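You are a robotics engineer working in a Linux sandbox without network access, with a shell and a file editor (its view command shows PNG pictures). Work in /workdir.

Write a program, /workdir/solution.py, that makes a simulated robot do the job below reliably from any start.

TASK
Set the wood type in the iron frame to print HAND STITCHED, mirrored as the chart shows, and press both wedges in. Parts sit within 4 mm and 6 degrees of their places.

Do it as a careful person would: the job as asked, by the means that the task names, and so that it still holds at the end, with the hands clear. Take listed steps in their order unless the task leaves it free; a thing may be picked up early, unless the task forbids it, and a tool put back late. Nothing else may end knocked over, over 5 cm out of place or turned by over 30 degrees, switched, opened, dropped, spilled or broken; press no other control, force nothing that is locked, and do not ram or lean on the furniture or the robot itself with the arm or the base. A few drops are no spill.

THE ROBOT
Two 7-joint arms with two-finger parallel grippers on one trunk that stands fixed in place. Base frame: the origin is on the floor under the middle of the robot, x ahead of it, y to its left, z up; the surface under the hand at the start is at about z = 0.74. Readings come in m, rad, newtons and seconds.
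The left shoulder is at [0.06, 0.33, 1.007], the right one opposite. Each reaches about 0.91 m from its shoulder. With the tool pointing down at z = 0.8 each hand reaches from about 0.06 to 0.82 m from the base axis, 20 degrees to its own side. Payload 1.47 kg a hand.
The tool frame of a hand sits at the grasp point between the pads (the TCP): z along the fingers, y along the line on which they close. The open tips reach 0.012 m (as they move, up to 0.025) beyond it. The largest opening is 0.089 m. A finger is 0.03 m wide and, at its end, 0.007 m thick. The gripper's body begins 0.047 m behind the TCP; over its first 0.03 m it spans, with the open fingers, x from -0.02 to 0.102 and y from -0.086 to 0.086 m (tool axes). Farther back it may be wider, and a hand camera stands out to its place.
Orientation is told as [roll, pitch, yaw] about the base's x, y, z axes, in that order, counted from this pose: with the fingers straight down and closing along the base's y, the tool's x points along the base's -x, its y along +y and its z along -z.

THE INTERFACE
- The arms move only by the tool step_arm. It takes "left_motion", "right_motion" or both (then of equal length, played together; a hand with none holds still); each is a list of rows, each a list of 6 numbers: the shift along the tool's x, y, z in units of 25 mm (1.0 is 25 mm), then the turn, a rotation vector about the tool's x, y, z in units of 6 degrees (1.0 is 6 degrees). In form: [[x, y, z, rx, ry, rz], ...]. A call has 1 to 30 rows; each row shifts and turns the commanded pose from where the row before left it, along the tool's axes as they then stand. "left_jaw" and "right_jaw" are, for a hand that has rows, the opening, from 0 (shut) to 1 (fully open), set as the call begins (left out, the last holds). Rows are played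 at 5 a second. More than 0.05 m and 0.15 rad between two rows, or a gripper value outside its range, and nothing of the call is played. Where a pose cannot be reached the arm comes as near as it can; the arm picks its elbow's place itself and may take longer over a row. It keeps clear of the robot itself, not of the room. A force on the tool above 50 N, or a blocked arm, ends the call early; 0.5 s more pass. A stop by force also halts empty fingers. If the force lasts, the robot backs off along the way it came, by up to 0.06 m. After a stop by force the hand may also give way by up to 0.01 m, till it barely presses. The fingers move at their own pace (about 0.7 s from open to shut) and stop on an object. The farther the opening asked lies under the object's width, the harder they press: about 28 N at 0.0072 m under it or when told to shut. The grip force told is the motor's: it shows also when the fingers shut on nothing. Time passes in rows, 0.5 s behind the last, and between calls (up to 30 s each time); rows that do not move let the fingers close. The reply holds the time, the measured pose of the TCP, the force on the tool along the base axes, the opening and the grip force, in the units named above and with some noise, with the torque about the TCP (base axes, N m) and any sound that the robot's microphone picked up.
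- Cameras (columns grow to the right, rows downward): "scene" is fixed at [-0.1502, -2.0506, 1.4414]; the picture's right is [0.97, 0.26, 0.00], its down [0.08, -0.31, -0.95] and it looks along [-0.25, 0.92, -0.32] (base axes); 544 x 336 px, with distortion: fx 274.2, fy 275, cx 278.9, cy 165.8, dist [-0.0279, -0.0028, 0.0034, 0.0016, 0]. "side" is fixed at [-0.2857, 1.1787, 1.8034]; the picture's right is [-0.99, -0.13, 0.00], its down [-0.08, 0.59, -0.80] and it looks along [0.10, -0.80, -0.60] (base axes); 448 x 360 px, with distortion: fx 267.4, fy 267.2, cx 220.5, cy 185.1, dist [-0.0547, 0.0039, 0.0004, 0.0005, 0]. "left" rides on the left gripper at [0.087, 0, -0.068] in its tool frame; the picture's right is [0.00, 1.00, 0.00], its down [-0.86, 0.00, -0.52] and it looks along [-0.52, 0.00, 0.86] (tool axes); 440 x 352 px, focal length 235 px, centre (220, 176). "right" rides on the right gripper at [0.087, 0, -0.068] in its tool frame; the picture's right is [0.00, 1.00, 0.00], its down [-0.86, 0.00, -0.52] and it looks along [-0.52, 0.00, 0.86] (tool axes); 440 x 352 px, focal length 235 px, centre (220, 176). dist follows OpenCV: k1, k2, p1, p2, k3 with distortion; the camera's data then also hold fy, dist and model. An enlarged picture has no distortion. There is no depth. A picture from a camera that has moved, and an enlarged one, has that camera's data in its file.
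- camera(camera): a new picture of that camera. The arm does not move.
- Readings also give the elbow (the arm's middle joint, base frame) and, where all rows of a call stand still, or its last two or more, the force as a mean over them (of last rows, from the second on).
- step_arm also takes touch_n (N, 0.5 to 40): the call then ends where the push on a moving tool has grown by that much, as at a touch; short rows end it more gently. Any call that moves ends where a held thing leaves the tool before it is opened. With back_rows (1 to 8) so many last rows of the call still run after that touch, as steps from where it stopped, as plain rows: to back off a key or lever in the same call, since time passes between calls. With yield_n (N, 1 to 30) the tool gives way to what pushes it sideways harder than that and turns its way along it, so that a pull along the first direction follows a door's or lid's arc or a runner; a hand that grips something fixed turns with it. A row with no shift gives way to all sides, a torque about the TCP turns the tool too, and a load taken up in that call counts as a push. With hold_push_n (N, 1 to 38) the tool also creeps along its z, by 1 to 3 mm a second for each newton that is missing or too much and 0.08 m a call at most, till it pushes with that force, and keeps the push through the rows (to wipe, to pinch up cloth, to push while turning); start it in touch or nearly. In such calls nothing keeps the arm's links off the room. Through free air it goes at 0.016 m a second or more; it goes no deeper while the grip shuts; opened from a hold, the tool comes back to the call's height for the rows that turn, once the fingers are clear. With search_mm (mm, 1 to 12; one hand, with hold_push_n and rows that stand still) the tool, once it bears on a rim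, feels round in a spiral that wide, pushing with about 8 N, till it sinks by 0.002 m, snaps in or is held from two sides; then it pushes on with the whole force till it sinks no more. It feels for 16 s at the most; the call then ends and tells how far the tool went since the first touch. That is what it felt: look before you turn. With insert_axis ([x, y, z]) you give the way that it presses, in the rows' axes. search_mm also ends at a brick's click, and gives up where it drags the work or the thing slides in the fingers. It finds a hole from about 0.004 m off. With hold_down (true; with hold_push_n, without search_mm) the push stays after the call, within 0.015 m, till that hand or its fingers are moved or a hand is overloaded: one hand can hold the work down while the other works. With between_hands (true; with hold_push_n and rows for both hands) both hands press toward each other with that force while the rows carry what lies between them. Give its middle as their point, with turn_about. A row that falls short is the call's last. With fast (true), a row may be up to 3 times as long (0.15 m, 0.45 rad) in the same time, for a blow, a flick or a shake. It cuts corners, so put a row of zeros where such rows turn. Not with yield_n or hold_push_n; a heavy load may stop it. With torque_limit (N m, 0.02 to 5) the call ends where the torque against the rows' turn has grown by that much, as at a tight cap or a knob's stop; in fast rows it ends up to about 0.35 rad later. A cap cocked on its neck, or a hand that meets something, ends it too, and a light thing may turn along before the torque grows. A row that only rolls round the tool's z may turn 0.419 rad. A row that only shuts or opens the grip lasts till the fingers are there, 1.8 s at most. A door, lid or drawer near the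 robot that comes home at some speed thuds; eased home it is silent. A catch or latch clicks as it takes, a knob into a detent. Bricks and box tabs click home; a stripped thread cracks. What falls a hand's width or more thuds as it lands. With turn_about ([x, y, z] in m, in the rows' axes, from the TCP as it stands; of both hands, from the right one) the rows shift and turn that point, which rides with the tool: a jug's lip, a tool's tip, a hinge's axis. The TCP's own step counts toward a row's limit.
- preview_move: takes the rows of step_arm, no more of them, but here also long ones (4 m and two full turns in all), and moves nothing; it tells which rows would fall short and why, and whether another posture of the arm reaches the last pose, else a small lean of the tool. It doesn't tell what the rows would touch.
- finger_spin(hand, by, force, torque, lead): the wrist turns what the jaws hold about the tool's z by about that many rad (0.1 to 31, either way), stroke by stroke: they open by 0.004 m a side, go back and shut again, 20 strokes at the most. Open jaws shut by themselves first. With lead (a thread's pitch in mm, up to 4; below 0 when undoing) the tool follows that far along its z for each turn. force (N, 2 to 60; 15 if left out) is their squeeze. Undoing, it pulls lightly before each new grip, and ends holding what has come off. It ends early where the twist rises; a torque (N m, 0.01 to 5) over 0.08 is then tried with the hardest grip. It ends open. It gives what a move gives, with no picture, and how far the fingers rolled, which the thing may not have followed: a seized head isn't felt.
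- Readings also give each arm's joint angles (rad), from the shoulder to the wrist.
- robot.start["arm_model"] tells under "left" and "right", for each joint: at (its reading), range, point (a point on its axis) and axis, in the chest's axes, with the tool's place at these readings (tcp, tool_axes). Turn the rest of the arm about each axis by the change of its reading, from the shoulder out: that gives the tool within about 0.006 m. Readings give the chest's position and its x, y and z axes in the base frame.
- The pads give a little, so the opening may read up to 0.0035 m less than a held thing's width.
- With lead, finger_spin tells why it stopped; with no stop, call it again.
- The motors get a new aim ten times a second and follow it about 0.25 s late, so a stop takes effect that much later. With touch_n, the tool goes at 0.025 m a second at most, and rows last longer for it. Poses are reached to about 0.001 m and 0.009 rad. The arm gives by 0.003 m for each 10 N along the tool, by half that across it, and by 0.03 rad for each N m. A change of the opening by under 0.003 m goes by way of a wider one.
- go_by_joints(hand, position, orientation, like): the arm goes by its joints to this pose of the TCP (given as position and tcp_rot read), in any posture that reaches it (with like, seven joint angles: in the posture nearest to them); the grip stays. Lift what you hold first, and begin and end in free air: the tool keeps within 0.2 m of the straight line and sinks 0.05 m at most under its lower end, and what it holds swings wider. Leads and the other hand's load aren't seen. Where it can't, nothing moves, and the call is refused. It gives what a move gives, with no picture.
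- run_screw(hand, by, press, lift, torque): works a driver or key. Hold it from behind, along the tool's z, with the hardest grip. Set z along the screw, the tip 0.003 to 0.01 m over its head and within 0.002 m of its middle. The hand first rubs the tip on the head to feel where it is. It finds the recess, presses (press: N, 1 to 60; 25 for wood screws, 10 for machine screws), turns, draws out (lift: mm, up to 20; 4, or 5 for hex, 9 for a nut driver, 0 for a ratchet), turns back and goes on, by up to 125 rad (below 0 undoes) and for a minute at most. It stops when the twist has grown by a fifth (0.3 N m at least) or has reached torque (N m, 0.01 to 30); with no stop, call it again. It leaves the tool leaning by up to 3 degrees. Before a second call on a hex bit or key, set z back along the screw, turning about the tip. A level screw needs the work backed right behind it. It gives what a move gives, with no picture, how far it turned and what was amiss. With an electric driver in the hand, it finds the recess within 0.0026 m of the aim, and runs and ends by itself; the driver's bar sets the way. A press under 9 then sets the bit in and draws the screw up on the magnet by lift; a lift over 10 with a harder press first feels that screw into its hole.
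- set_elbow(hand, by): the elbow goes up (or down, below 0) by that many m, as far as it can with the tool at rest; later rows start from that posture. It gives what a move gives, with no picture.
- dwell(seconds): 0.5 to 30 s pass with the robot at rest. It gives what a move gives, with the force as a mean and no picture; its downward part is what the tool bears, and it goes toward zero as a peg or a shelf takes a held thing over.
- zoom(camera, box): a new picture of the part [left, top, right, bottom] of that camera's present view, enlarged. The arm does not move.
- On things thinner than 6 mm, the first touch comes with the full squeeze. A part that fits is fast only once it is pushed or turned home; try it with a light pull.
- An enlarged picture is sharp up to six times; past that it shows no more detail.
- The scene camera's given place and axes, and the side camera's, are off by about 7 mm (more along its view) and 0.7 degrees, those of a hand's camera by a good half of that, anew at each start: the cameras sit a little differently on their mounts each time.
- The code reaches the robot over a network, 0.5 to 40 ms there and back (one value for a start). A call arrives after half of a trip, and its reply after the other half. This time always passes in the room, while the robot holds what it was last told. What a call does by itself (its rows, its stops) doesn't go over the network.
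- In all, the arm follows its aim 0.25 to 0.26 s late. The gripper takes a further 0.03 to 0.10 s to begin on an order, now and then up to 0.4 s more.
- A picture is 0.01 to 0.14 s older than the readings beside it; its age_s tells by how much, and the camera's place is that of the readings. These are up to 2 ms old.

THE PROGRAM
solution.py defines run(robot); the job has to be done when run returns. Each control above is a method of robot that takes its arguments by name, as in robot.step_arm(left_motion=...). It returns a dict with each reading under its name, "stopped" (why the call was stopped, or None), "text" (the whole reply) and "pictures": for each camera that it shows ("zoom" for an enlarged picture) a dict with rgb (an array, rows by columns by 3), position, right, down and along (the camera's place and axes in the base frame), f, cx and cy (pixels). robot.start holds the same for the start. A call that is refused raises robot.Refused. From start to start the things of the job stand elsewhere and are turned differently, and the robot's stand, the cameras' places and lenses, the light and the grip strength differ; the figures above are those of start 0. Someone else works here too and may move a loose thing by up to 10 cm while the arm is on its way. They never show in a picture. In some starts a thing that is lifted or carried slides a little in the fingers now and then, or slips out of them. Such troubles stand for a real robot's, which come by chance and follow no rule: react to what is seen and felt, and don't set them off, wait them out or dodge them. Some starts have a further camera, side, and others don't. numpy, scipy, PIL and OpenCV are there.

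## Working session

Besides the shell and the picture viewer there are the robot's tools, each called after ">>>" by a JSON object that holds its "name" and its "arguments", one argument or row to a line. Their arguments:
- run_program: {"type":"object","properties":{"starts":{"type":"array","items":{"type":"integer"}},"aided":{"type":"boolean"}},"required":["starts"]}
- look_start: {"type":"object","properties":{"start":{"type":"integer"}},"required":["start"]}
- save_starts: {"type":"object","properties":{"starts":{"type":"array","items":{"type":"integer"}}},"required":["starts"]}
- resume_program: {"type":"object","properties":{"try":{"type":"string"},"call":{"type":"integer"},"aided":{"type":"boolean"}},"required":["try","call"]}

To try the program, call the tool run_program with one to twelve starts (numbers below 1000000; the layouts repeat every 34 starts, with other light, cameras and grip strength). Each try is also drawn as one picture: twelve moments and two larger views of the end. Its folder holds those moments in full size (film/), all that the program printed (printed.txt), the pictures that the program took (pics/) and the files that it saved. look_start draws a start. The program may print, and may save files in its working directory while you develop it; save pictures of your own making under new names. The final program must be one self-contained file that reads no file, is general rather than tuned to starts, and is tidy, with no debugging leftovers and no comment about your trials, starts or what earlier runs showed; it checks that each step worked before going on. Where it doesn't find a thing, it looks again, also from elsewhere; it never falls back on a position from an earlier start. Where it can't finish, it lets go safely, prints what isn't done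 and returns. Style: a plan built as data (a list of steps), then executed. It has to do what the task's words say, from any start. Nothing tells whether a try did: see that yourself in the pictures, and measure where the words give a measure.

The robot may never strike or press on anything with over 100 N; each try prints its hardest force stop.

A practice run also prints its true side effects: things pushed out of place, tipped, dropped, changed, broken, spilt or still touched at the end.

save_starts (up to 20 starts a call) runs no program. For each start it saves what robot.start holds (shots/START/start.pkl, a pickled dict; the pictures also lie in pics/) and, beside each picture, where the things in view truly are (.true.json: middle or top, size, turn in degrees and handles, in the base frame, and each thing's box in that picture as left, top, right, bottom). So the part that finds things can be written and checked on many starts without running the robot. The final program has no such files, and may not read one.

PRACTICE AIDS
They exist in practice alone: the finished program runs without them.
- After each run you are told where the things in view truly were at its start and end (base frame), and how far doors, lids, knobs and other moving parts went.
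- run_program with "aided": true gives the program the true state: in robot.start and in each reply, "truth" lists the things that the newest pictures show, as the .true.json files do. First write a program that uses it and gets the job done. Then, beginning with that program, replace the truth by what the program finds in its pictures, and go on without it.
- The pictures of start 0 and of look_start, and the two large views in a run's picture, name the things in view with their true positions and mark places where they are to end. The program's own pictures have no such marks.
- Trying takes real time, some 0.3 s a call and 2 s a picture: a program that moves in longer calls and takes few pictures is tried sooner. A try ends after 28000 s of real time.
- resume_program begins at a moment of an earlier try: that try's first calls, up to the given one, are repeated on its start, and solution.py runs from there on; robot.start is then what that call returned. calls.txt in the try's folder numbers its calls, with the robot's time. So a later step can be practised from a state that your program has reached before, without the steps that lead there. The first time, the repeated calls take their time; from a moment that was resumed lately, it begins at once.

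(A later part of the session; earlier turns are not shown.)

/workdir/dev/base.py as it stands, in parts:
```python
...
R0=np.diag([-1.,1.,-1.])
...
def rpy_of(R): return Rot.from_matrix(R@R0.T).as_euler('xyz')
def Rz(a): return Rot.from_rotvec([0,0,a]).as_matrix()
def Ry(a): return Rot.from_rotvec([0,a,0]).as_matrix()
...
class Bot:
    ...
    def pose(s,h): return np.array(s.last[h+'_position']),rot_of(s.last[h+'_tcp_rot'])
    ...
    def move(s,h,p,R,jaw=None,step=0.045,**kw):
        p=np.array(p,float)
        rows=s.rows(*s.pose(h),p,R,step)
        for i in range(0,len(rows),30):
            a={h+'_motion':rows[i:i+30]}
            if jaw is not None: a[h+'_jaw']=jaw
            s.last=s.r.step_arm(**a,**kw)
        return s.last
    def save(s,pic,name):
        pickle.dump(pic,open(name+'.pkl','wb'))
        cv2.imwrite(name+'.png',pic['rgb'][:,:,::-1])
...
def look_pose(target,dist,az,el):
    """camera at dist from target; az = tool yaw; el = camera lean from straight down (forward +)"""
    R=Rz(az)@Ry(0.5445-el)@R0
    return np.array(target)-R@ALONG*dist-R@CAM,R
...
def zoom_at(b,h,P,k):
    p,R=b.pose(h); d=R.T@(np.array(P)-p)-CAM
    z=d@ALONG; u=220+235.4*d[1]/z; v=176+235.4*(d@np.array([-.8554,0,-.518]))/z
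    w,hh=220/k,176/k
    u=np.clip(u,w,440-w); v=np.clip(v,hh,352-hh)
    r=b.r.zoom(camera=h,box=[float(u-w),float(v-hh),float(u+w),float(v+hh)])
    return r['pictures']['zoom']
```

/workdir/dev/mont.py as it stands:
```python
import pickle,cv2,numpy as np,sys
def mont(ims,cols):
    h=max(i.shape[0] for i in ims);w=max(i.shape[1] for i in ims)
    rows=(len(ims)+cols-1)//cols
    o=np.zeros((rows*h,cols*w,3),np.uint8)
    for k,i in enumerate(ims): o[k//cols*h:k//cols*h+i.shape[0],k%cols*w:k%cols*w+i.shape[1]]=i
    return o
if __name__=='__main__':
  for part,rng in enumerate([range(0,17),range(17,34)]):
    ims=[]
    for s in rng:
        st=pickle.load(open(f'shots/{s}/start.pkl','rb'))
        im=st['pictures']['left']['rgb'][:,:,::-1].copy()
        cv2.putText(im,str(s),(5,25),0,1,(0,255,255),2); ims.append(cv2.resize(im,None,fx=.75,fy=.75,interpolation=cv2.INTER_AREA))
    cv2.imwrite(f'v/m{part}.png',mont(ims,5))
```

>>> {"name": "run_program", "arguments": {
  "starts": [0]
}}

```text
start 0: the program ran to its end; ended at 66 s after 56 calls; force stops 0; side effects: none; picture: runs/006_start0/film.png
truly, at the start (base frame, m): iron type frame middle [0.499, 0.008, 0.748], turned -93.0 degrees; letter h block middle [0.407, 0.068, 0.752], turned 45.0 degrees; letter a block middle [0.378, 0.392, 0.752], turned -168.0 degrees; letter n block middle [0.39, -0.069, 0.752], turned 75.0 degrees; letter d block middle [0.627, 0.038, 0.752], turned -67.0 degrees; sprig block middle [0.654, -0.079, 0.752], turned 121.0 degrees; letter s block middle [0.519, -0.045, 0.763], turned -88.0 degrees; letter t block middle [0.522, -0.351, 0.768], turned 149.0 degrees; letter i block middle [0.623, 0.31, 0.768], turned 100.0 degrees; letter t block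 middle [0.384, -0.112, 0.752], turned -139.0 degrees; letter c block middle [0.544, 0.165, 0.768], turned 0.0 degrees; letter h block middle [0.475, 0.033, 0.763], turned 86.0 degrees; letter e block middle [0.616, 0.235, 0.768], turned 135.0 degrees; letter d block middle [0.464, -0.138, 0.752], turned -98.0 degrees; brass wedge middle [0.632, -0.303, 0.773], turned 57.0 degrees; brass wedge middle [0.366, -0.392, 0.773], turned 13.0 degrees
truly, at the end (base frame, m): iron type frame middle [0.499, 0.008, 0.748], turned -93.0 degrees; letter h block middle [0.407, 0.068, 0.752], turned 45.0 degrees; letter a block middle [0.378, 0.392, 0.752], turned -168.0 degrees; letter n block middle [0.39, -0.069, 0.752], turned 75.0 degrees; letter d block middle [0.627, 0.038, 0.752], turned -67.0 degrees; sprig block middle [0.654, -0.079, 0.752], turned 121.0 degrees; letter s block middle [0.519, -0.045, 0.763], turned -88.0 degrees; letter t block middle [0.522, -0.351, 0.768], turned 149.0 degrees; letter i block middle [0.623, 0.31, 0.768], turned 100.0 degrees; letter t block middle [0.384, -0.112, 0.752], turned -139.0 degrees; letter c block middle [0.544, 0.165, 0.768], turned 0.0 degrees; letter h block middle [0.475, 0.033, 0.763], turned 86.0 degrees; letter e block middle [0.616, 0.235, 0.768], turned 135.0 degrees; letter d block middle [0.464, -0.138, 0.752], turned -98.0 degrees; brass wedge middle [0.632, -0.303, 0.773], turned 57.0 degrees; brass wedge middle [0.366, -0.392, 0.773], turned 13.0 degrees
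-0.045, 0.8966] None
1 0.0888 [0.4218, -0.5598, 0.7524] [0.0, 1.4, 0.4] stopped in row 18 (right hand): the force on the tool changed by as much as was asked; the commanded pose now lies on the row's line, as far along as the tool got
0.75 0.067 [0.4192, -0.56, 0.7596] [-0.4, -0.1, 0.3] stopped in row 12 (right hand): the force on the tool changed by as much as was asked; the commanded pose now lies on the row's line, as far along as the tool got
0.55 0.0488 [0.4201, -0.5597, 0.763] [0.6, -0.3, 0.5] stopped in row 11 (right hand): the force on the tool changed by as much as was asked; the commanded pose now lies on the row's line, as far along as the tool got
0.4 0.0359 [0.421, -0.5602, 0.7645] [1.4, 0.7, 0.8] stopped in row 10 (right hand): the force on the tool changed by as much as was asked; the commanded pose now lies on the row's line, as far along as the tool got
0.27 0.0237 [0.4192, -0.56, 0.7653] [-0.6, 0.1, 0.2] stopped in row 10 (right hand): the force on the tool changed by as much as was asked; the commanded pose now lies on the row's line, as far along as the tool got
0.15 0.0131 [0.4202, -0.5595, 0.7652] [-0.5, -0.4, 0.1] stopped in row 10 (right hand): the force on the tool changed by as much as was asked; the commanded pose now lies on the row's line, as far along as the tool got
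0 0.0 [0.4206, -0.5595, 0.7643] [0.0, 0.5, 1.1] stopped in row 10 (right hand): the force on the tool changed by as much as was asked; the commanded pose now lies on the row's line, as far along as the tool got
time: 64.5
left_position: [0.397, 0.2497, 1.0003]
left_tcp_rot: [0.0, -0.005, 0.0]
left_wrist_force: [-0.5, -0.2, -0.2]
left_ft_torque: [-0.06, 0.0, 0.01]
left_grip_width: 0.0889
left_gripper_force: 0.1
left_joint angles: [-1.307, 1.292, 2.192, 2.271, -0.944, 1.822, -2.007]
left_elbow: [0.1717, 0.5839, 1.1183]
right_position: [0.4206, -0.5595, 0.7643]
right_tcp_rot: [0.0, 0.0, 0.002]
right_wrist_force: [0.0, 0.5, 1.1]
right_ft_torque: [0.01, -0.01, -0.01]
right_grip_width: 0.0
right_gripper_force: 22.4
right_joint angles: [1.189, -1.482, -1.59, 2.283, -1.517, 1.499, -2.815]
right_elbow: [0.0033, -0.6211, 1.0325]
right joints allow a turn about the tool's z of: [5.934, -0.175]
chest position: [0.0001, 0.0001, 1.0071]
chest axes: [[1.0, 0.0, 0.0], [0.0, 1.0, 0.0], [0.0, 0.0, 1.0]]
stopped in row 10 (right hand): the force on the tool changed by as much as was asked; the commanded pose now lies on the row's line, as far along as the tool got
78.49820876121521
```

```bash
cd /workdir; head -12 runs/006_start0/printed.txt; cat > dev/mm.py <<'E'
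import sys,cv2
sys.path.insert(0,'/workdir/dev')
from mont import mont
cv2.imwrite(sys.argv[1],mont([cv2.imread(f) for f in sys.argv[3:]],int(sys.argv[2])))
E
python3 dev/mm.py v/a.png 4 runs/006_start0/{w?,f?}.png; python3 dev/mm.py v/b.png 4 runs/006_start0/j{100,75,55,40,27,15,0}.png; head -20 runs/006_start0/calls.txt | cut -c1-200
```

```text
[ 0.40418957 -0.38317893  0.82977121] [0.4056, -0.3831, 0.83] None
[ 0.31587966 -0.40357685  0.86385689] [0.3159, -0.4015, 0.8627] None
[ 0.37753694 -0.44212954  0.86385689] [0.3261, -0.4059, 0.8703] None
[ 0.34421151 -0.42803775  0.86853841] [0.3279, -0.4048, 0.8724] None
12.198413610458374
[0.53819504 0.078      0.85377187] [0.5389, 0.0774, 0.8544] None
[0.47670756 0.078      0.85900046] [0.4766, 0.0782, 0.8605] None
[0.49092216 0.09877743 0.85900046] [0.4931, 0.0989, 0.86] None
[ 0.53819504 -0.062       0.85377187] [0.5335, -0.045, 0.8966] None
1 0.0888 [0.4218, -0.5598, 0.7524] [0.0, 1.4, 0.4] stopped in row 18 (right hand): the force on the tool changed by as much as was asked; the commanded pose now lies on the row's line, as far along as the tool got
0.75 0.067 [0.4192, -0.56, 0.7596] [-0.4, -0.1, 0.3] stopped in row 12 (right hand): the force on the tool changed by as much as was asked; the commanded pose now lies on the row's line, as far along as the tool got
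0.55 0.0488 [0.4201, -0.5597, 0.763] [0.6, -0.3, 0.5] stopped in row 11 (right hand): the force on the tool changed by as much as was asked; the commanded pose now lies on the row's line, as far along as the tool got
1 1.5 s step_arm
2 2.5 s step_arm
3 2.5 s zoom
4 4.4 s step_arm
5 5.3 s step_arm
6 5.3 s zoom
7 6.3 s step_arm
8 7.0 s step_arm
9 7.0 s zoom
10 7.8 s step_arm
11 8.5 s step_arm
12 8.5 s zoom
13 9.8 s step_arm
14 11.3 s step_arm
15 12.2 s step_arm
16 12.2 s zoom
17 13.8 s step_arm
18 14.7 s step_arm
19 14.7 s zoom
20 18.1 s step_arm
```

View /workdir/v/a.png

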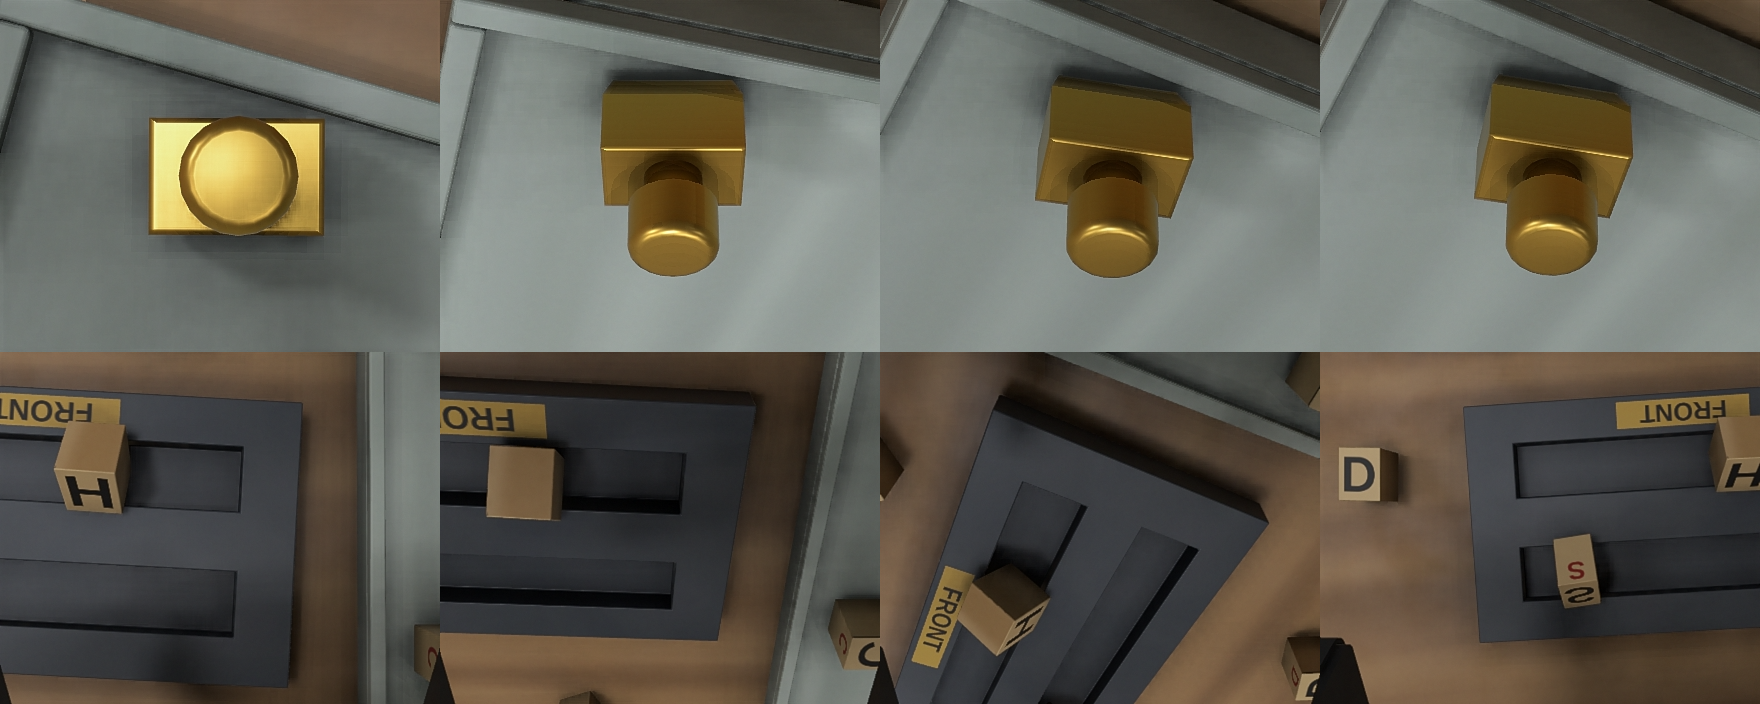

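View /workdir/v/b.png

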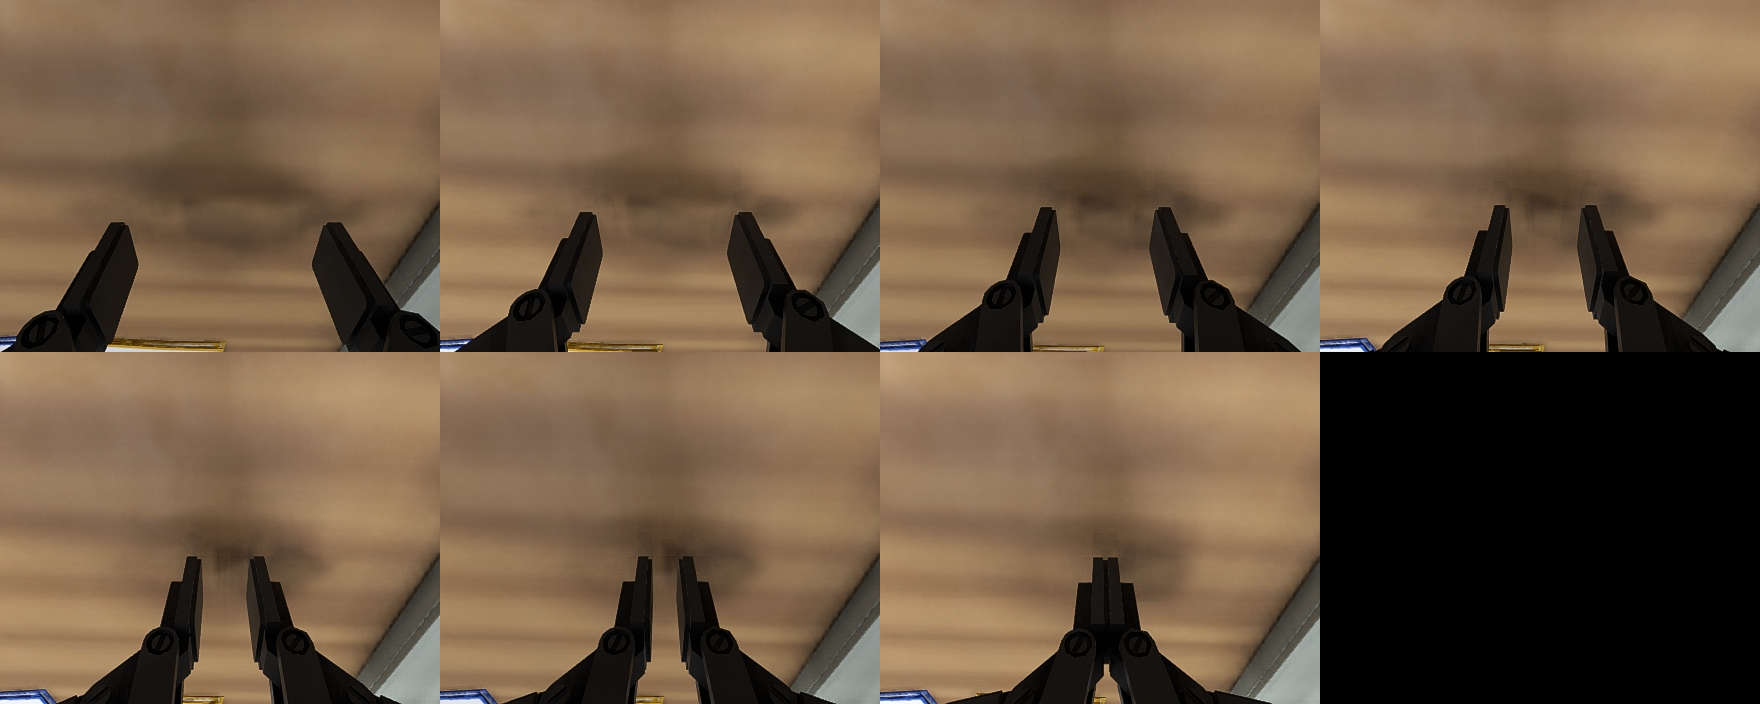

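```bash
cd /workdir; cat > dev/chroma.py <<'E'
import pickle,cv2,numpy as np,sys
sys.path.insert(0,'dev')
from mont import mont
ims=[]
pics=[pickle.load(open(f,'rb'))['rgb'] for f in ['runs/005_start0/y0.pkl','runs/006_start0/f3.pkl']]+[pickle.load(open(f'shots/{s}/start.pkl','rb'))['pictures']['left']['rgb'] for s in (15,21)]
for rgb in pics:
    L=np.log(cv2.GaussianBlur(rgb.astype(np.float32),(0,0),1)+3)
    a=L[...,0]-L[...,1]; b=L[...,1]-L[...,2]
    m=(a>0.15)&(b>0.15)
    a0,b0=np.median(a[m]),np.median(b[m]); print(a0,b0)
    v=lambda x:cv2.applyColorMap(np.clip(128+x*128/0.25,0,255).astype(np.uint8),cv2.COLORMAP_TURBO)
    ims+=[rgb[:,:,::-1],v(a-a0),v(b-b0)]
cv2.imwrite('v/a.png',mont(ims,3))
E
python3 dev/chroma.py
```

```text
0.22652578 0.2861979
0.21946335 0.26170254
0.24815917 0.2853186
0.25385618 0.28398418
```

View /workdir/v/a.png

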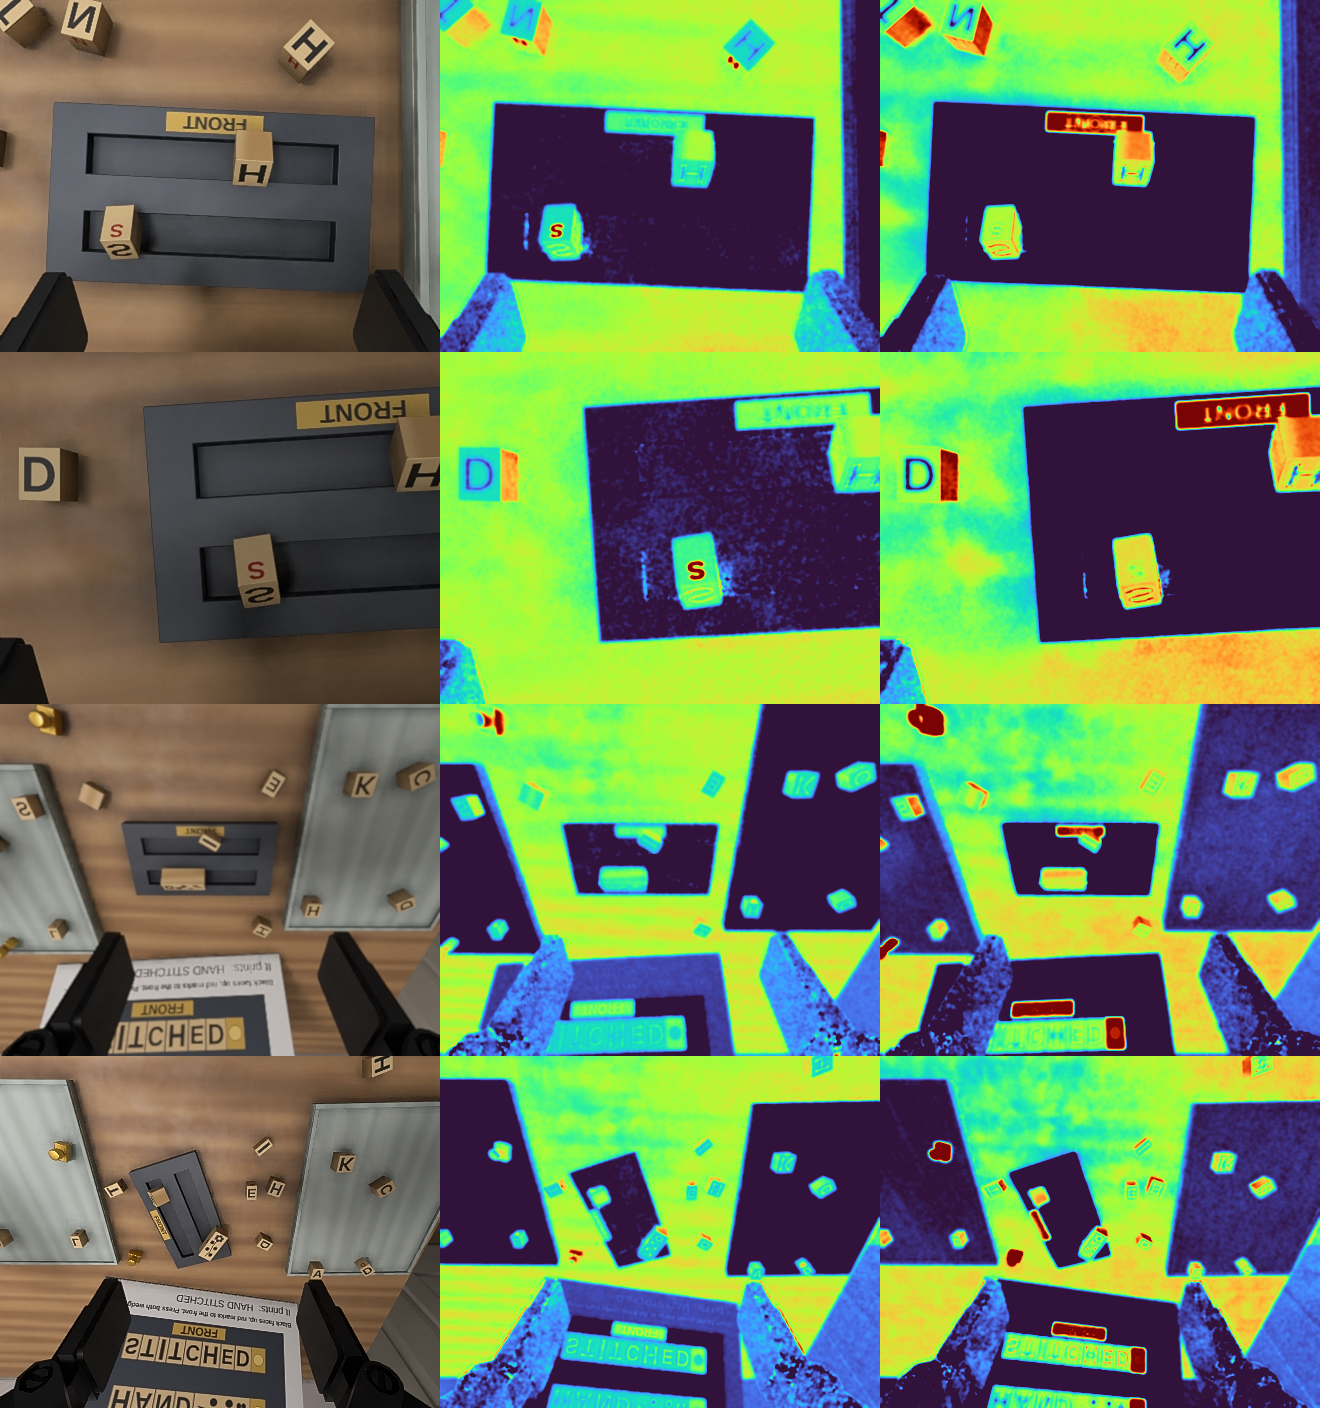

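```bash
cd /workdir; cat > dev/kin.py <<'E'
def spin(axis, angle):
    """Rotation matrices about one unit axis, for an array of angles."""
    k = np.cross(np.eye(3), axis)
    a = np.asarray(angle, float)[..., None, None]
    return np.eye(3) + np.sin(a) * k + (1 - np.cos(a)) * (k @ k)


class Kinematics:
    """One arm's joints: forward model, and postures with the elbow up for many poses at once."""

    def __init__(self, start, hand):
        model = start["arm_model"][hand]
        chest = np.array(start["chest position"])
        self.side = 1 if hand == "left" else -1
        self.at = np.array(model["at"])
        self.limits = np.array(model["range"])
        self.points = np.array(model["point"]) + chest
        self.axes = np.array(model["axis"])
        self.axes /= np.linalg.norm(self.axes, axis=1)[:, None]
        self.tcp = np.array(model["tcp"]) + chest
        self.tool = Rotation.from_matrix(np.array(model["tool_axes"]).T).as_matrix()
        self.shoulder = self.points[0]

    def forward(self, q):
        rot, shift = np.tile(np.eye(3), (len(q), 1, 1)), np.zeros((len(q), 3))
        points, axes = [], []
        for i in range(7):
            points.append(rot @ self.points[i] + shift)
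            axes.append(rot @ self.axes[i])
            rot = rot @ spin(self.axes[i], q[:, i] - self.at[i])
            shift = points[-1] - rot @ self.points[i]
        return rot @ self.tcp + shift, rot @ self.tool, np.stack(points, 1), np.stack(axes, 1)

    def solve(self, pos, rot, swivel=0.0, seed=None):
        """Joint angles for the poses, and their least distance from a limit (below 0: out of reach)."""
        if seed is None:
            away = pos - 0.2 * rot[:, :, 2] - self.shoulder
            inward = -self.side * np.arctan2(away[:, 1], away[:, 0])
            q = np.tile([0.0, 0.3, swivel, 1.4, 0.0, 1.1, 0.0], (len(pos), 1))
            q[:, 0] = inward - swivel
            _, now, _, axes = self.forward(q)
            x_now, x_aim = now[:, :, 0], rot[:, :, 0]
            q[:, 6] = np.arctan2((np.cross(x_now, x_aim) * axes[:, 6]).sum(1), (x_now * x_aim).sum(1))
        else:
            q = seed.copy()
        free = np.array([1, 1, 0.05, 1, 1, 1, 1])
        for _ in range(25):
            p, r, points, axes = self.forward(q)
            turn = Rotation.from_matrix(rot @ r.transpose(0, 2, 1)).as_rotvec()
            miss = np.concatenate([pos - p, 0.2 * turn], 1)
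            jac = np.concatenate([np.cross(axes, p[:, None] - points), 0.2 * axes], 2) * free[:, None]
            gram = jac.transpose(0, 2, 1) @ jac + 1e-4 * np.eye(6)
            step = (jac @ np.linalg.solve(gram, miss[..., None]))[..., 0] * free
            q += step * np.minimum(1, 0.4 / (np.abs(step).max(1, keepdims=True) + 1e-9))
        if seed is None:
            q[:, 6] = wrap(q[:, 6])
        room = np.minimum(q - self.limits[:, 0], self.limits[:, 1] - q).min(1)
        return q, np.where(np.linalg.norm(miss, axis=1) < 0.001, room, -1.0)
E
cat >> dev/base.py <<'E'
Rotation=Rot
def wrap(a): return (a+np.pi)%(2*np.pi)-np.pi
E
cat dev/base.py dev/kin.py > /tmp/t.py; cat >> /tmp/t.py <<'E'
import time
st=pickle.load(open('shots/0/start.pkl','rb'))
np.set_printoptions(precision=3,suppress=True,linewidth=150)
for h in ('left','right'):
    k=Kinematics(st,h)
    q=np.array([[0.572, 0.951, -0.197, 0.902, 0.375, 1.799, -2.737],[0,0,0,0,0,0,0],[0,1.5,0,2.8,0,0,0]])
    p,r,pts,_=k.forward(q); print(p,rpy_of(r[0]),np.linalg.norm(pts[:,4]-k.shoulder,axis=1))
    P=np.array([[0.5,0,0.77],[0.5,0,0.77],[0.5,0,.77],[.7,0,.77],[.75,0,.77],[.55,0.2,.77]])
    R=np.array([R0,Rz(3.14)@R0,Rz(1.57)@R0,Rz(1.57)@R0,Rz(3)@Ry(.4)@R0,Rz(3)@Ry(1.05)@R0])
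    t=time.time();print(*k.solve(P,R),time.time()-t,sep='\n')
E
python3 /tmp/t.py
```

```text
[[ 0.541  0.012  0.87 ]
 [-0.041  0.33   1.889]
 [-0.122  0.33   0.598]] [ 0.003  0.539 -0.002] [0.629 0.636 0.24 ]
[[ 0.644  0.541  0.     1.91   0.     0.691 -2.498]
 [ 0.644  0.541  0.     1.91   0.     0.691  0.642]
 [ 0.644  0.541 -0.     1.91   0.     0.691 -0.928]
 [ 0.476  1.248 -0.     0.642  0.     1.253 -1.095]
 [ 0.468  1.049 -0.001  1.144 -0.229  0.58   0.494]
 [ 0.364  0.783 -0.002  2.542  0.203 -1.229  0.044]]
[0.556 1.25  1.25  0.694 1.011 0.429]
0.008257389068603516
[[ 0.541 -0.012  0.87 ]
 [-0.041 -0.33   1.889]
 [-0.122 -0.33   0.599]] [-0.003  0.539  0.002] [0.629 0.636 0.24 ]
[[ 0.643  0.54   0.     1.91  -0.     0.691 -2.498]
 [ 0.643  0.54   0.     1.91  -0.     0.691  0.645]
 [ 0.643  0.54  -0.     1.91  -0.     0.691  2.215]
 [ 0.476  1.245 -0.     0.645 -0.     1.251  2.047]
 [ 0.495  1.094 -0.001  1.037 -0.359  0.715  0.874]
 [ 1.042  1.016 -0.003  1.333 -1.416  0.946  2.195]]
[0.556 1.249 0.839 0.698 0.965 0.859]
0.008015871047973633
```

```bash
cd /workdir; cat > dev/e3.py <<'E'
import time
def run(robot):
    b=Bot(robot); np.set_printoptions(precision=4,suppress=True,linewidth=150)
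    K={h:Kinematics(robot.start,h) for h in('left','right')}
    def go(h,p,R):
        q,room=K[h].solve(p[None],R[None])
        if room[0]<0.05: print('no ik',h,p,room); return False
        t=time.time(); s=b.last['time']
        try: b.last=robot.go_by_joints(hand=h,position=list(map(float,p)),orientation=list(map(float,rpy_of(R))),like=list(map(float,q[0])))
        except robot.Refused as e: print('refused',e); return False
        pp,RR=b.pose(h)
        print('go',h,'real %.1f sim %.1f'%(time.time()-t,b.last['time']-s),'err',(pp-p)*1000,Rot.from_matrix(RR@R.T).as_rotvec()*1000,np.array(b.last[h+'_joint angles'])-q[0],b.last['stopped'])
        return True
    def still(h,n):
        t=time.time(); p0,R1=b.pose(h); s=b.last['time']
        b.last=robot.step_arm(**{h+'_motion':[[0]*6]*n}); pp,RR=b.pose(h)
        print('   still real %.1f sim %.1f'%(time.time()-t,b.last['time']-s),(pp-p0)*1000,Rot.from_matrix(RR@R1.T).as_rotvec()*1000)
    F=np.array([0.533,0.049,0.757]); a=np.radians(140); ax=np.array([np.cos(a),np.sin(a),0])
    n=0
    for h,sg in(('left',1),('right',-1)):
        o='right' if h=='left' else 'left'
        go(o,np.array([0.35,-sg*0.45,1.0]),Rz(-sg*2.6)@R0)
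        for az,el,d in [(2.7,0,0.2),(2.7,0.6,0.2),(1.3,0.1,0.2),(1.3,0.7,0.22),(0.2,0.55,0.2),(-1.6,0.55,0.2),(-2.2,0.1,0.2)]:
            p,R=look_pose(F,d,sg*az,el)
            if not go(h,p,R): continue
            still(h,1)
            if n<2: still(h,1)
            for k,P in [(1.3,F),(2.6,F+ax*.07),(2.6,F-ax*.07)]:
                t=time.time(); pic=zoom_at(b,h,P,k); pic['hand']=h; pic['tool']=b.pose(h); b.save(pic,f'p{n:03d}'); n+=1
            print('   zoom %.2f'%(time.time()-t))
    t=time.time(); pic=robot.camera(camera='right'); print('cam',time.time()-t, pic['text'])
    t=time.time(); r=robot.preview_move(right_motion=[[0,0,1,0,0,0]]); print('prev',time.time()-t,r)
    t=time.time(); r=robot.preview_move(right_motion=[[30,0,1,0,0,0]]); print('prev',time.time()-t,r)
    p,R=b.pose('right')
    t=time.time(); s=b.last['time']; b.move('right',p+[0,0,.1],R); print(time.time()-t,b.last['time']-s,(b.pose('right')[0]-p)*1000); still('right',1); still('right',1)
    t=time.time(); x=np.random.rand(500,500)
    for i in range(20): x=np.sin(x)
    print('cpu',time.time()-t); import os; print(os.cpu_count())
E
cat dev/base.py dev/kin.py dev/e3.py > solution.py
```

```text
(no output)
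```

>>> {"name": "run_program", "arguments": {
  "starts": [26,60,94]
}}

```text
start 26: the program ran to its end; ended at 60 s after 79 calls; force stops 0; side effects: none; picture: runs/007_start26/film.png
truly, at the start (base frame, m): iron type frame middle [0.533, 0.049, 0.748], turned 140.0 degrees; letter h block middle [0.687, 0.261, 0.768], turned 90.0 degrees; letter a block middle [0.682, 0.1, 0.752], turned -131.0 degrees; letter n block middle [0.728, -0.006, 0.752], turned -152.0 degrees; letter d block middle [0.728, 0.34, 0.768], turned 7.0 degrees; sprig block middle [0.608, -0.203, 0.768], turned 113.0 degrees; letter s block middle [0.762, -0.089, 0.752], turned -112.0 degrees; letter t block middle [0.554, -0.272, 0.768], turned 10.0 degrees; letter i block middle [0.716, 0.2, 0.768], turned 135.0 degrees; letter t block middle [0.624, -0.357, 0.768], turned 19.0 degrees; letter c block middle [0.738, 0.134, 0.752], turned -144.0 degrees; letter h block middle [0.609, -0.061, 0.752], turned 163.0 degrees; letter e block middle [0.741, 0.296, 0.768], turned 140.0 degrees; letter d block middle [0.489, 0.251, 0.768], turned -121.0 degrees; brass wedge middle [0.624, -0.102, 0.757], turned -96.0 degrees; brass wedge middle [0.681, -0.109, 0.757], turned 67.0 degrees
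truly, at the end (base frame, m): iron type frame middle [0.533, 0.049, 0.748], turned 140.0 degrees; letter h block middle [0.687, 0.261, 0.768], turned 90.0 degrees; letter a block middle [0.682, 0.1, 0.752], turned -131.0 degrees; letter n block middle [0.728, -0.006, 0.752], turned -152.0 degrees; letter d block middle [0.728, 0.34, 0.768], turned 7.0 degrees; sprig block middle [0.608, -0.203, 0.768], turned 113.0 degrees; letter s block middle [0.762, -0.089, 0.752], turned -112.0 degrees; letter t block middle [0.554, -0.272, 0.768], turned 10.0 degrees; letter i block middle [0.716, 0.2, 0.768], turned 135.0 degrees; letter t block middle [0.624, -0.357, 0.768], turned 19.0 degrees; letter c block middle [0.738, 0.134, 0.752], turned -144.0 degrees; letter h block middle [0.609, -0.061, 0.752], turned 163.0 degrees; letter e block middle [0.741, 0.296, 0.768], turned 140.0 degrees; letter d block middle [0.489, 0.251, 0.768], turned -121.0 degrees; brass wedge middle [0.624, -0.102, 0.757], turned -96.0 degrees; brass wedge middle [0.681, -0.109, 0.757], turned 67.0 degrees
4] [ 0.0247 -0.0008 -0.0293  0.0043  0.0127 -0.009  -0.0068] None
   still real 0.7 sim 0.7 [-0.1 -0.3  0.3] [-0.53   -0.7312  1.5704]
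   zoom 0.56
go left real 4.4 sim 4.1 err [-0.4  0.2  0.3] [2.0586 3.4296 2.    ] [-0.0036 -0.0008  0.005  -0.0003  0.0001  0.0025  0.002 ] None
go right real 3.6 sim 2.9 err [-0.0649 -0.2488 -0.4719] [-1.6803 -2.4507 -3.5559] [ 0.0154  0.0009 -0.0164 -0.0015 -0.0097  0.001   0.0145] None
   still real 0.8 sim 0.7 [-0.3 -0.1  0.2] [0. 0. 0.]
   zoom 0.52
go right real 2.4 sim 1.9 err [-0.654  -0.4273 -0.9005] [-1.0651  2.2618 -3.    ] [-0.0104  0.0014  0.014   0.0009 -0.0083  0.0009  0.0072] None
   still real 1.4 sim 0.7 [0.4 0.1 0.7] [ 0.8493 -1.8107  0.    ]
   zoom 0.53
go right real 3.1 sim 3.0 err [ 0.0521 -0.331  -0.4014] [-2.1679  2.2116 -0.712 ] [-0.0334  0.002   0.0392 -0.0021 -0.0239 -0.0058  0.0158] None
   still real 0.7 sim 0.7 [ 0.   0.1 -0.1] [-0. -0. -2.]
   zoom 0.52
go right real 2.0 sim 1.8 err [ 0.404  -0.0998 -0.2624] [-0.9169 -2.3049  0.3112] [-0.0141  0.001   0.0192 -0.0007 -0.0163  0.0011  0.009 ] None
   still real 1.4 sim 0.7 [-0.3  0.1  0.3] [0. 0. 0.]
   zoom 0.67
go right real 2.2 sim 2.2 err [-0.2755 -0.0105 -0.1871] [ 0.0998  0.4899 -2.    ] [-0.0322 -0.0012  0.04    0.0019 -0.0247 -0.0019  0.0175] None
   still real 0.7 sim 0.7 [0.1 0.2 0. ] [ 0.  0. -2.]
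   zoom 0.61
go right real 5.8 sim 5.7 err [ 0.1987 -0.1406 -0.2871] [-0.4998 -0.0143 -1.    ] [ 0.0187  0.0004 -0.024  -0.0002  0.0157 -0.0026 -0.0078] None
   still real 1.5 sim 0.7 [-0.1  0.1 -0.2] [0. 0. 0.]
   zoom 0.50
go right real 1.4 sim 1.5 err [-0.4345  0.2802 -0.6014] [ 0.6574 -1.7543 -0.1395] [ 0.0171  0.0001 -0.0223  0.0026  0.0121 -0.0062 -0.0044] None
   still real 0.7 sim 0.7 [ 0.2 -0.2  0. ] [ 0.  0. -2.]
   zoom 0.54
cam 0.6043524742126465 taken
prev 0.1338026523590088 {'stopped': None, 'text': 'every row is in reach', 'every row is in reach': '', 'pictures': {}}
prev 0.7985823154449463 {'stopped': None, 'text': 'right hand would fall short: row 1 (row 1: the arm is stretched; short by 0.256 m and 0.0 rad; no clear posture reaches the last pose from here)', 'right hand would fall short': 'row 1 (row 1: the arm is stretched; short by 0.256 m and 0.0 rad; no clear posture reaches the last pose from here)', 'pictures': {}}
1.14113450050354 1.2999999999999972 [ -0.9  -0.5 102.4]
   still real 0.8 sim 0.7 [ 0.1 -0.2  0.2] [-1.6193 -1.1738 -2.    ]
   still real 0.8 sim 0.7 [ 0.   0.  -0.1] [0. 0. 0.]
cpu 0.04344654083251953
2

start 60: the program ran to its end; ended at 61 s after 79 calls; force stops 0; side effects: none; picture: runs/007_start60/film.png
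truly, at the start (base frame, m): iron type frame middle [0.533, 0.049, 0.748], turned 140.0 degrees; letter h block middle [0.687, 0.261, 0.768], turned 90.0 degrees; letter a block middle [0.682, 0.1, 0.752], turned -131.0 degrees; letter n block middle [0.728, -0.006, 0.752], turned -152.0 degrees; letter d block middle [0.728, 0.34, 0.768], turned 7.0 degrees; sprig block middle [0.608, -0.203, 0.768], turned 113.0 degrees; letter s block middle [0.762, -0.089, 0.752], turned -112.0 degrees; letter t block middle [0.554, -0.272, 0.768], turned 10.0 degrees; letter i block middle [0.716, 0.2, 0.768], turned 135.0 degrees; letter t block middle [0.624, -0.357, 0.768], turned 19.0 degrees; letter c block middle [0.738, 0.134, 0.752], turned -144.0 degrees; letter h block middle [0.609, -0.061, 0.752], turned 163.0 degrees; letter e block middle [0.741, 0.296, 0.768], turned 140.0 degrees; letter d block middle [0.489, 0.251, 0.768], turned -121.0 degrees; brass wedge middle [0.624, -0.102, 0.757], turned -96.0 degrees; brass wedge middle [0.681, -0.109, 0.757], turned 67.0 degrees
truly, at the end (base frame, m): iron type frame middle [0.533, 0.049, 0.748], turned 140.0 degrees; letter h block middle [0.687, 0.261, 0.768], turned 90.0 degrees; letter a block middle [0.682, 0.1, 0.752], turned -131.0 degrees; letter n block middle [0.728, -0.006, 0.752], turned -152.0 degrees; letter d block middle [0.728, 0.34, 0.768], turned 7.0 degrees; sprig block middle [0.608, -0.203, 0.768], turned 113.0 degrees; letter i block middle [0.716, 0.2, 0.768], turned 135.0 degrees; letter t block middle [0.624, -0.357, 0.768], turned 19.0 degrees; letter c block middle [0.738, 0.134, 0.752], turned -144.0 degrees; letter h block middle [0.609, -0.061, 0.752], turned 163.0 degrees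; letter e block middle [0.741, 0.296, 0.768], turned 140.0 degrees; letter d block middle [0.489, 0.251, 0.768], turned -121.0 degrees; brass wedge middle [0.624, -0.102, 0.757], turned -96.0 degrees; brass wedge middle [0.681, -0.109, 0.757], turned 67.0 degrees; letter k block middle [0.534, 0.245, 0.768], turned -95.0 degrees; wood type board middle [0.615, 0.308, 0.75], turned -95.0 degrees
0.0014 -0.0055  0.0001] None
   still real 0.7 sim 0.8 [-0.4 -0.5  0. ] [-2.1475  0.4497 -0.4314]
   zoom 0.50
go left real 4.3 sim 4.1 err [-0.2  0.3 -0.5] [ 2.7458  0.6787 -3.002 ] [-0.0036 -0.0005  0.003   0.0012  0.     -0.0022 -0.0029] None
go right real 3.9 sim 2.9 err [0.4351 0.5512 0.0281] [0.9063 2.0876 1.0347] [-0.0054  0.0024  0.0046 -0.0031  0.0049  0.0012 -0.0051] None
   still real 0.8 sim 0.7 [-0.6 -0.5 -0.1] [ 1.2012 -0.5383  0.5171]
   zoom 0.57
go right real 2.2 sim 2.0 err [-0.154   0.1727 -0.4005] [-4.727  -1.6815  0.2786] [-0.0103  0.0008  0.017  -0.0007 -0.0184  0.0012  0.0112] None
   still real 1.5 sim 0.8 [ 0.  -0.1 -0.1] [ 8.0288 -0.629  -0.3778]
   zoom 0.53
go right real 3.0 sim 3.0 err [-0.0479 -0.331  -0.3014] [-0.2426  2.7432  1.2907] [-0.0385  0.0016  0.0432  0.0002 -0.0241 -0.0055  0.0138] None
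   still real 0.8 sim 0.8 [0.1 0.3 0.1] [ 0. -0. -2.]
   zoom 0.54
go right real 1.9 sim 1.8 err [-0.096   0.4002  0.2376] [ 4.1636 -1.9245 -1.5406] [-0.0142 -0.0026  0.0192  0.0046 -0.0124 -0.0055  0.0088] None
   still real 1.4 sim 0.7 [-0.3 -0.1 -0.4] [-0.2625  0.953  -0.1514]
   zoom 0.54
go right real 2.1 sim 2.3 err [-0.0755 -0.4105 -0.6871] [-2.256  -1.0773  3.9875] [-0.0323  0.0005  0.038  -0.0002 -0.0258 -0.0004  0.0124] None
   still real 0.8 sim 0.7 [0.1 0.4 0.5] [ 0. -0. -1.]
   zoom 0.55
go right real 5.4 sim 5.8 err [-0.0013 -0.1406 -0.0871] [-0.4374 -2.0146  3.9895] [ 0.0087 -0.0018 -0.01    0.0036  0.0046 -0.003  -0.0068] None
   still real 1.5 sim 0.8 [0.  0.1 0. ] [0. 0. 0.]
   zoom 0.45
go right real 1.3 sim 1.4 err [-0.1345 -0.2198 -0.2014] [-0.6594  1.754   0.1404] [ 0.0072 -0.0001 -0.0093  0.0024  0.0071 -0.0027 -0.0046] None
   still real 0.7 sim 0.7 [ 0.1 -0.1  0.4] [ 1.0629 -1.4602 -1.1409]
   zoom 0.49
cam 0.586392879486084 taken
prev 0.17051148414611816 {'stopped': None, 'text': 'every row is in reach', 'every row is in reach': '', 'pictures': {}}
prev 0.8272781372070312 {'stopped': None, 'text': 'right hand would fall short: row 1 (row 1: the arm is stretched; short by 0.256 m and 0.0 rad; no clear posture reaches the last pose from here)', 'right hand would fall short': 'row 1 (row 1: the arm is stretched; short by 0.256 m and 0.0 rad; no clear posture reaches the last pose from here)', 'pictures': {}}
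1.3188908100128174 1.5 [ -0.4  -2.3 100.4]
   still real 0.8 sim 0.8 [ 0.  -0.2 -0.8] [-1.6182 -1.1754  0.    ]
   still real 1.4 sim 0.7 [-0.1  0.   0. ] [-1.0614  1.4613 -0.8591]
cpu 0.0422971248626709
2

start 94: the program ran to its end; ended at 61 s after 79 calls; force stops 0; side effects: none; picture: runs/007_start94/film.png
truly, at the start (base frame, m): iron type frame middle [0.533, 0.049, 0.748], turned 140.0 degrees; letter h block middle [0.687, 0.261, 0.768], turned 90.0 degrees; letter a block middle [0.682, 0.1, 0.752], turned -131.0 degrees; letter n block middle [0.728, -0.006, 0.752], turned -152.0 degrees; letter d block middle [0.728, 0.34, 0.768], turned 7.0 degrees; sprig block middle [0.608, -0.203, 0.768], turned 113.0 degrees; letter s block middle [0.762, -0.089, 0.752], turned -112.0 degrees; letter t block middle [0.554, -0.272, 0.768], turned 10.0 degrees; letter i block middle [0.716, 0.2, 0.768], turned 135.0 degrees; letter t block middle [0.624, -0.357, 0.768], turned 19.0 degrees; letter c block middle [0.738, 0.134, 0.752], turned -144.0 degrees; letter h block middle [0.609, -0.061, 0.752], turned 163.0 degrees; letter e block middle [0.741, 0.296, 0.768], turned 140.0 degrees; letter d block middle [0.489, 0.251, 0.768], turned -121.0 degrees; brass wedge middle [0.624, -0.102, 0.757], turned -96.0 degrees; brass wedge middle [0.681, -0.109, 0.757], turned 67.0 degrees
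truly, at the end (base frame, m): iron type frame middle [0.533, 0.049, 0.748], turned 140.0 degrees; letter h block middle [0.687, 0.261, 0.768], turned 90.0 degrees; letter a block middle [0.682, 0.1, 0.752], turned -131.0 degrees; letter n block middle [0.728, -0.006, 0.752], turned -152.0 degrees; letter d block middle [0.728, 0.34, 0.768], turned 7.0 degrees; sprig block middle [0.608, -0.203, 0.768], turned 113.0 degrees; letter t block middle [0.554, -0.272, 0.768], turned 10.0 degrees; letter i block middle [0.716, 0.2, 0.768], turned 135.0 degrees; letter t block middle [0.624, -0.357, 0.768], turned 19.0 degrees; letter c block middle [0.738, 0.134, 0.752], turned -144.0 degrees; letter h block middle [0.609, -0.061, 0.752], turned 163.0 degrees; letter e block middle [0.741, 0.296, 0.768], turned 140.0 degrees; letter d block middle [0.489, 0.251, 0.768], turned -121.0 degrees; brass wedge middle [0.624, -0.102, 0.757], turned -96.0 degrees; brass wedge middle [0.681, -0.109, 0.757], turned 67.0 degrees; letter k block middle [0.534, 0.245, 0.768], turned -95.0 degrees
0.2936  3.    ] [ 0.0049  0.0011 -0.0083 -0.0028  0.0037  0.0004  0.0003] None
   still real 0.8 sim 0.7 [-0.4 -0.8  0.4] [ 1.6205 -1.1721  0.    ]
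   zoom 0.55
go left real 4.1 sim 4.2 err [-0.1 -0.2  0.2] [0. 0. 1.] [-0.0015 -0.0009  0.003   0.0014  0.002  -0.001   0.0001] None
go right real 3.8 sim 2.8 err [ 0.5351 -0.1488 -0.6719] [-4.4282 -2.6407 -5.1092] [ 0.0036  0.0023 -0.0044 -0.005  -0.0152  0.006   0.019 ] None
   still real 0.8 sim 0.8 [-0.6  0.3  0. ] [0. 0. 0.]
   zoom 0.59
go right real 2.2 sim 2.0 err [ 0.146  -0.1273 -0.2005] [1.5903 1.3071 1.8886] [-0.0092  0.0025  0.012  -0.0021 -0.0085  0.0007  0.0024] None
   still real 1.5 sim 0.7 [ 0.3 -0.1  0.3] [ 0. -0. -2.]
   zoom 0.55
go right real 2.9 sim 3.0 err [-0.3479 -0.431  -0.2014] [-2.6533  3.9499  2.1466] [-0.0513  0.0015  0.0582 -0.0015 -0.035  -0.0039  0.0209] None
   still real 0.9 sim 0.7 [0.2 0.  0. ] [-0. -0. -2.]
   zoom 0.52
go right real 1.7 sim 1.7 err [ 0.604  -0.4998 -0.7624] [-0.6526 -3.2567  0.4668] [-0.0091 -0.0017  0.0122  0.0049 -0.0124 -0.0049  0.0051] None
   still real 1.4 sim 0.7 [-0.3  0.8  0.9] [-0. -0.  1.]
   zoom 0.56
go right real 2.3 sim 2.3 err [-0.1755  0.2895  0.4129] [ 0.0998  0.4899 -2.    ] [-0.0341  0.0004  0.044   0.0002 -0.0259 -0.0008  0.0217] None
   still real 0.8 sim 0.7 [-0.1  0.2 -1. ] [-0.4013 -1.9593  0.    ]
   zoom 0.53
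go right real 5.4 sim 5.8 err [0.1987 0.0594 0.0129] [-0.4998 -0.0143 -1.    ] [ 0.0159 -0.0002 -0.017   0.0002  0.0105 -0.0005 -0.0045] None
   still real 1.4 sim 0.7 [-0.1 -0.1 -0.3] [-0. -0.  1.]
   zoom 0.59
go right real 1.4 sim 1.4 err [ 0.1655  0.1802 -0.2014] [-2.2753  0.5755  0.1386] [ 0.0074  0.0025 -0.0093 -0.0059  0.005   0.0029 -0.0031] None
   still real 0.8 sim 0.7 [-0.1 -0.2 -0.1] [ 0.  0. -2.]
   zoom 0.50
cam 0.5984869003295898 taken
prev 0.16794157028198242 {'stopped': None, 'text': 'every row is in reach', 'every row is in reach': '', 'pictures': {}}
prev 0.832770824432373 {'stopped': None, 'text': 'right hand would fall short: row 1 (row 1: the arm is stretched; short by 0.255 m and 0.0 rad; no clear posture reaches the last pose from here)', 'right hand would fall short': 'row 1 (row 1: the arm is stretched; short by 0.255 m and 0.0 rad; no clear posture reaches the last pose from here)', 'pictures': {}}
1.2840538024902344 1.3999999999999986 [-1.2 -1.2 99.5]
   still real 0.7 sim 0.7 [0.2 0.1 0.2] [-1.6182 -1.1754  0.    ]
   still real 0.8 sim 0.7 [ 0.   0.  -0.1] [0. 0. 0.]
cpu 0.04390573501586914
2
```

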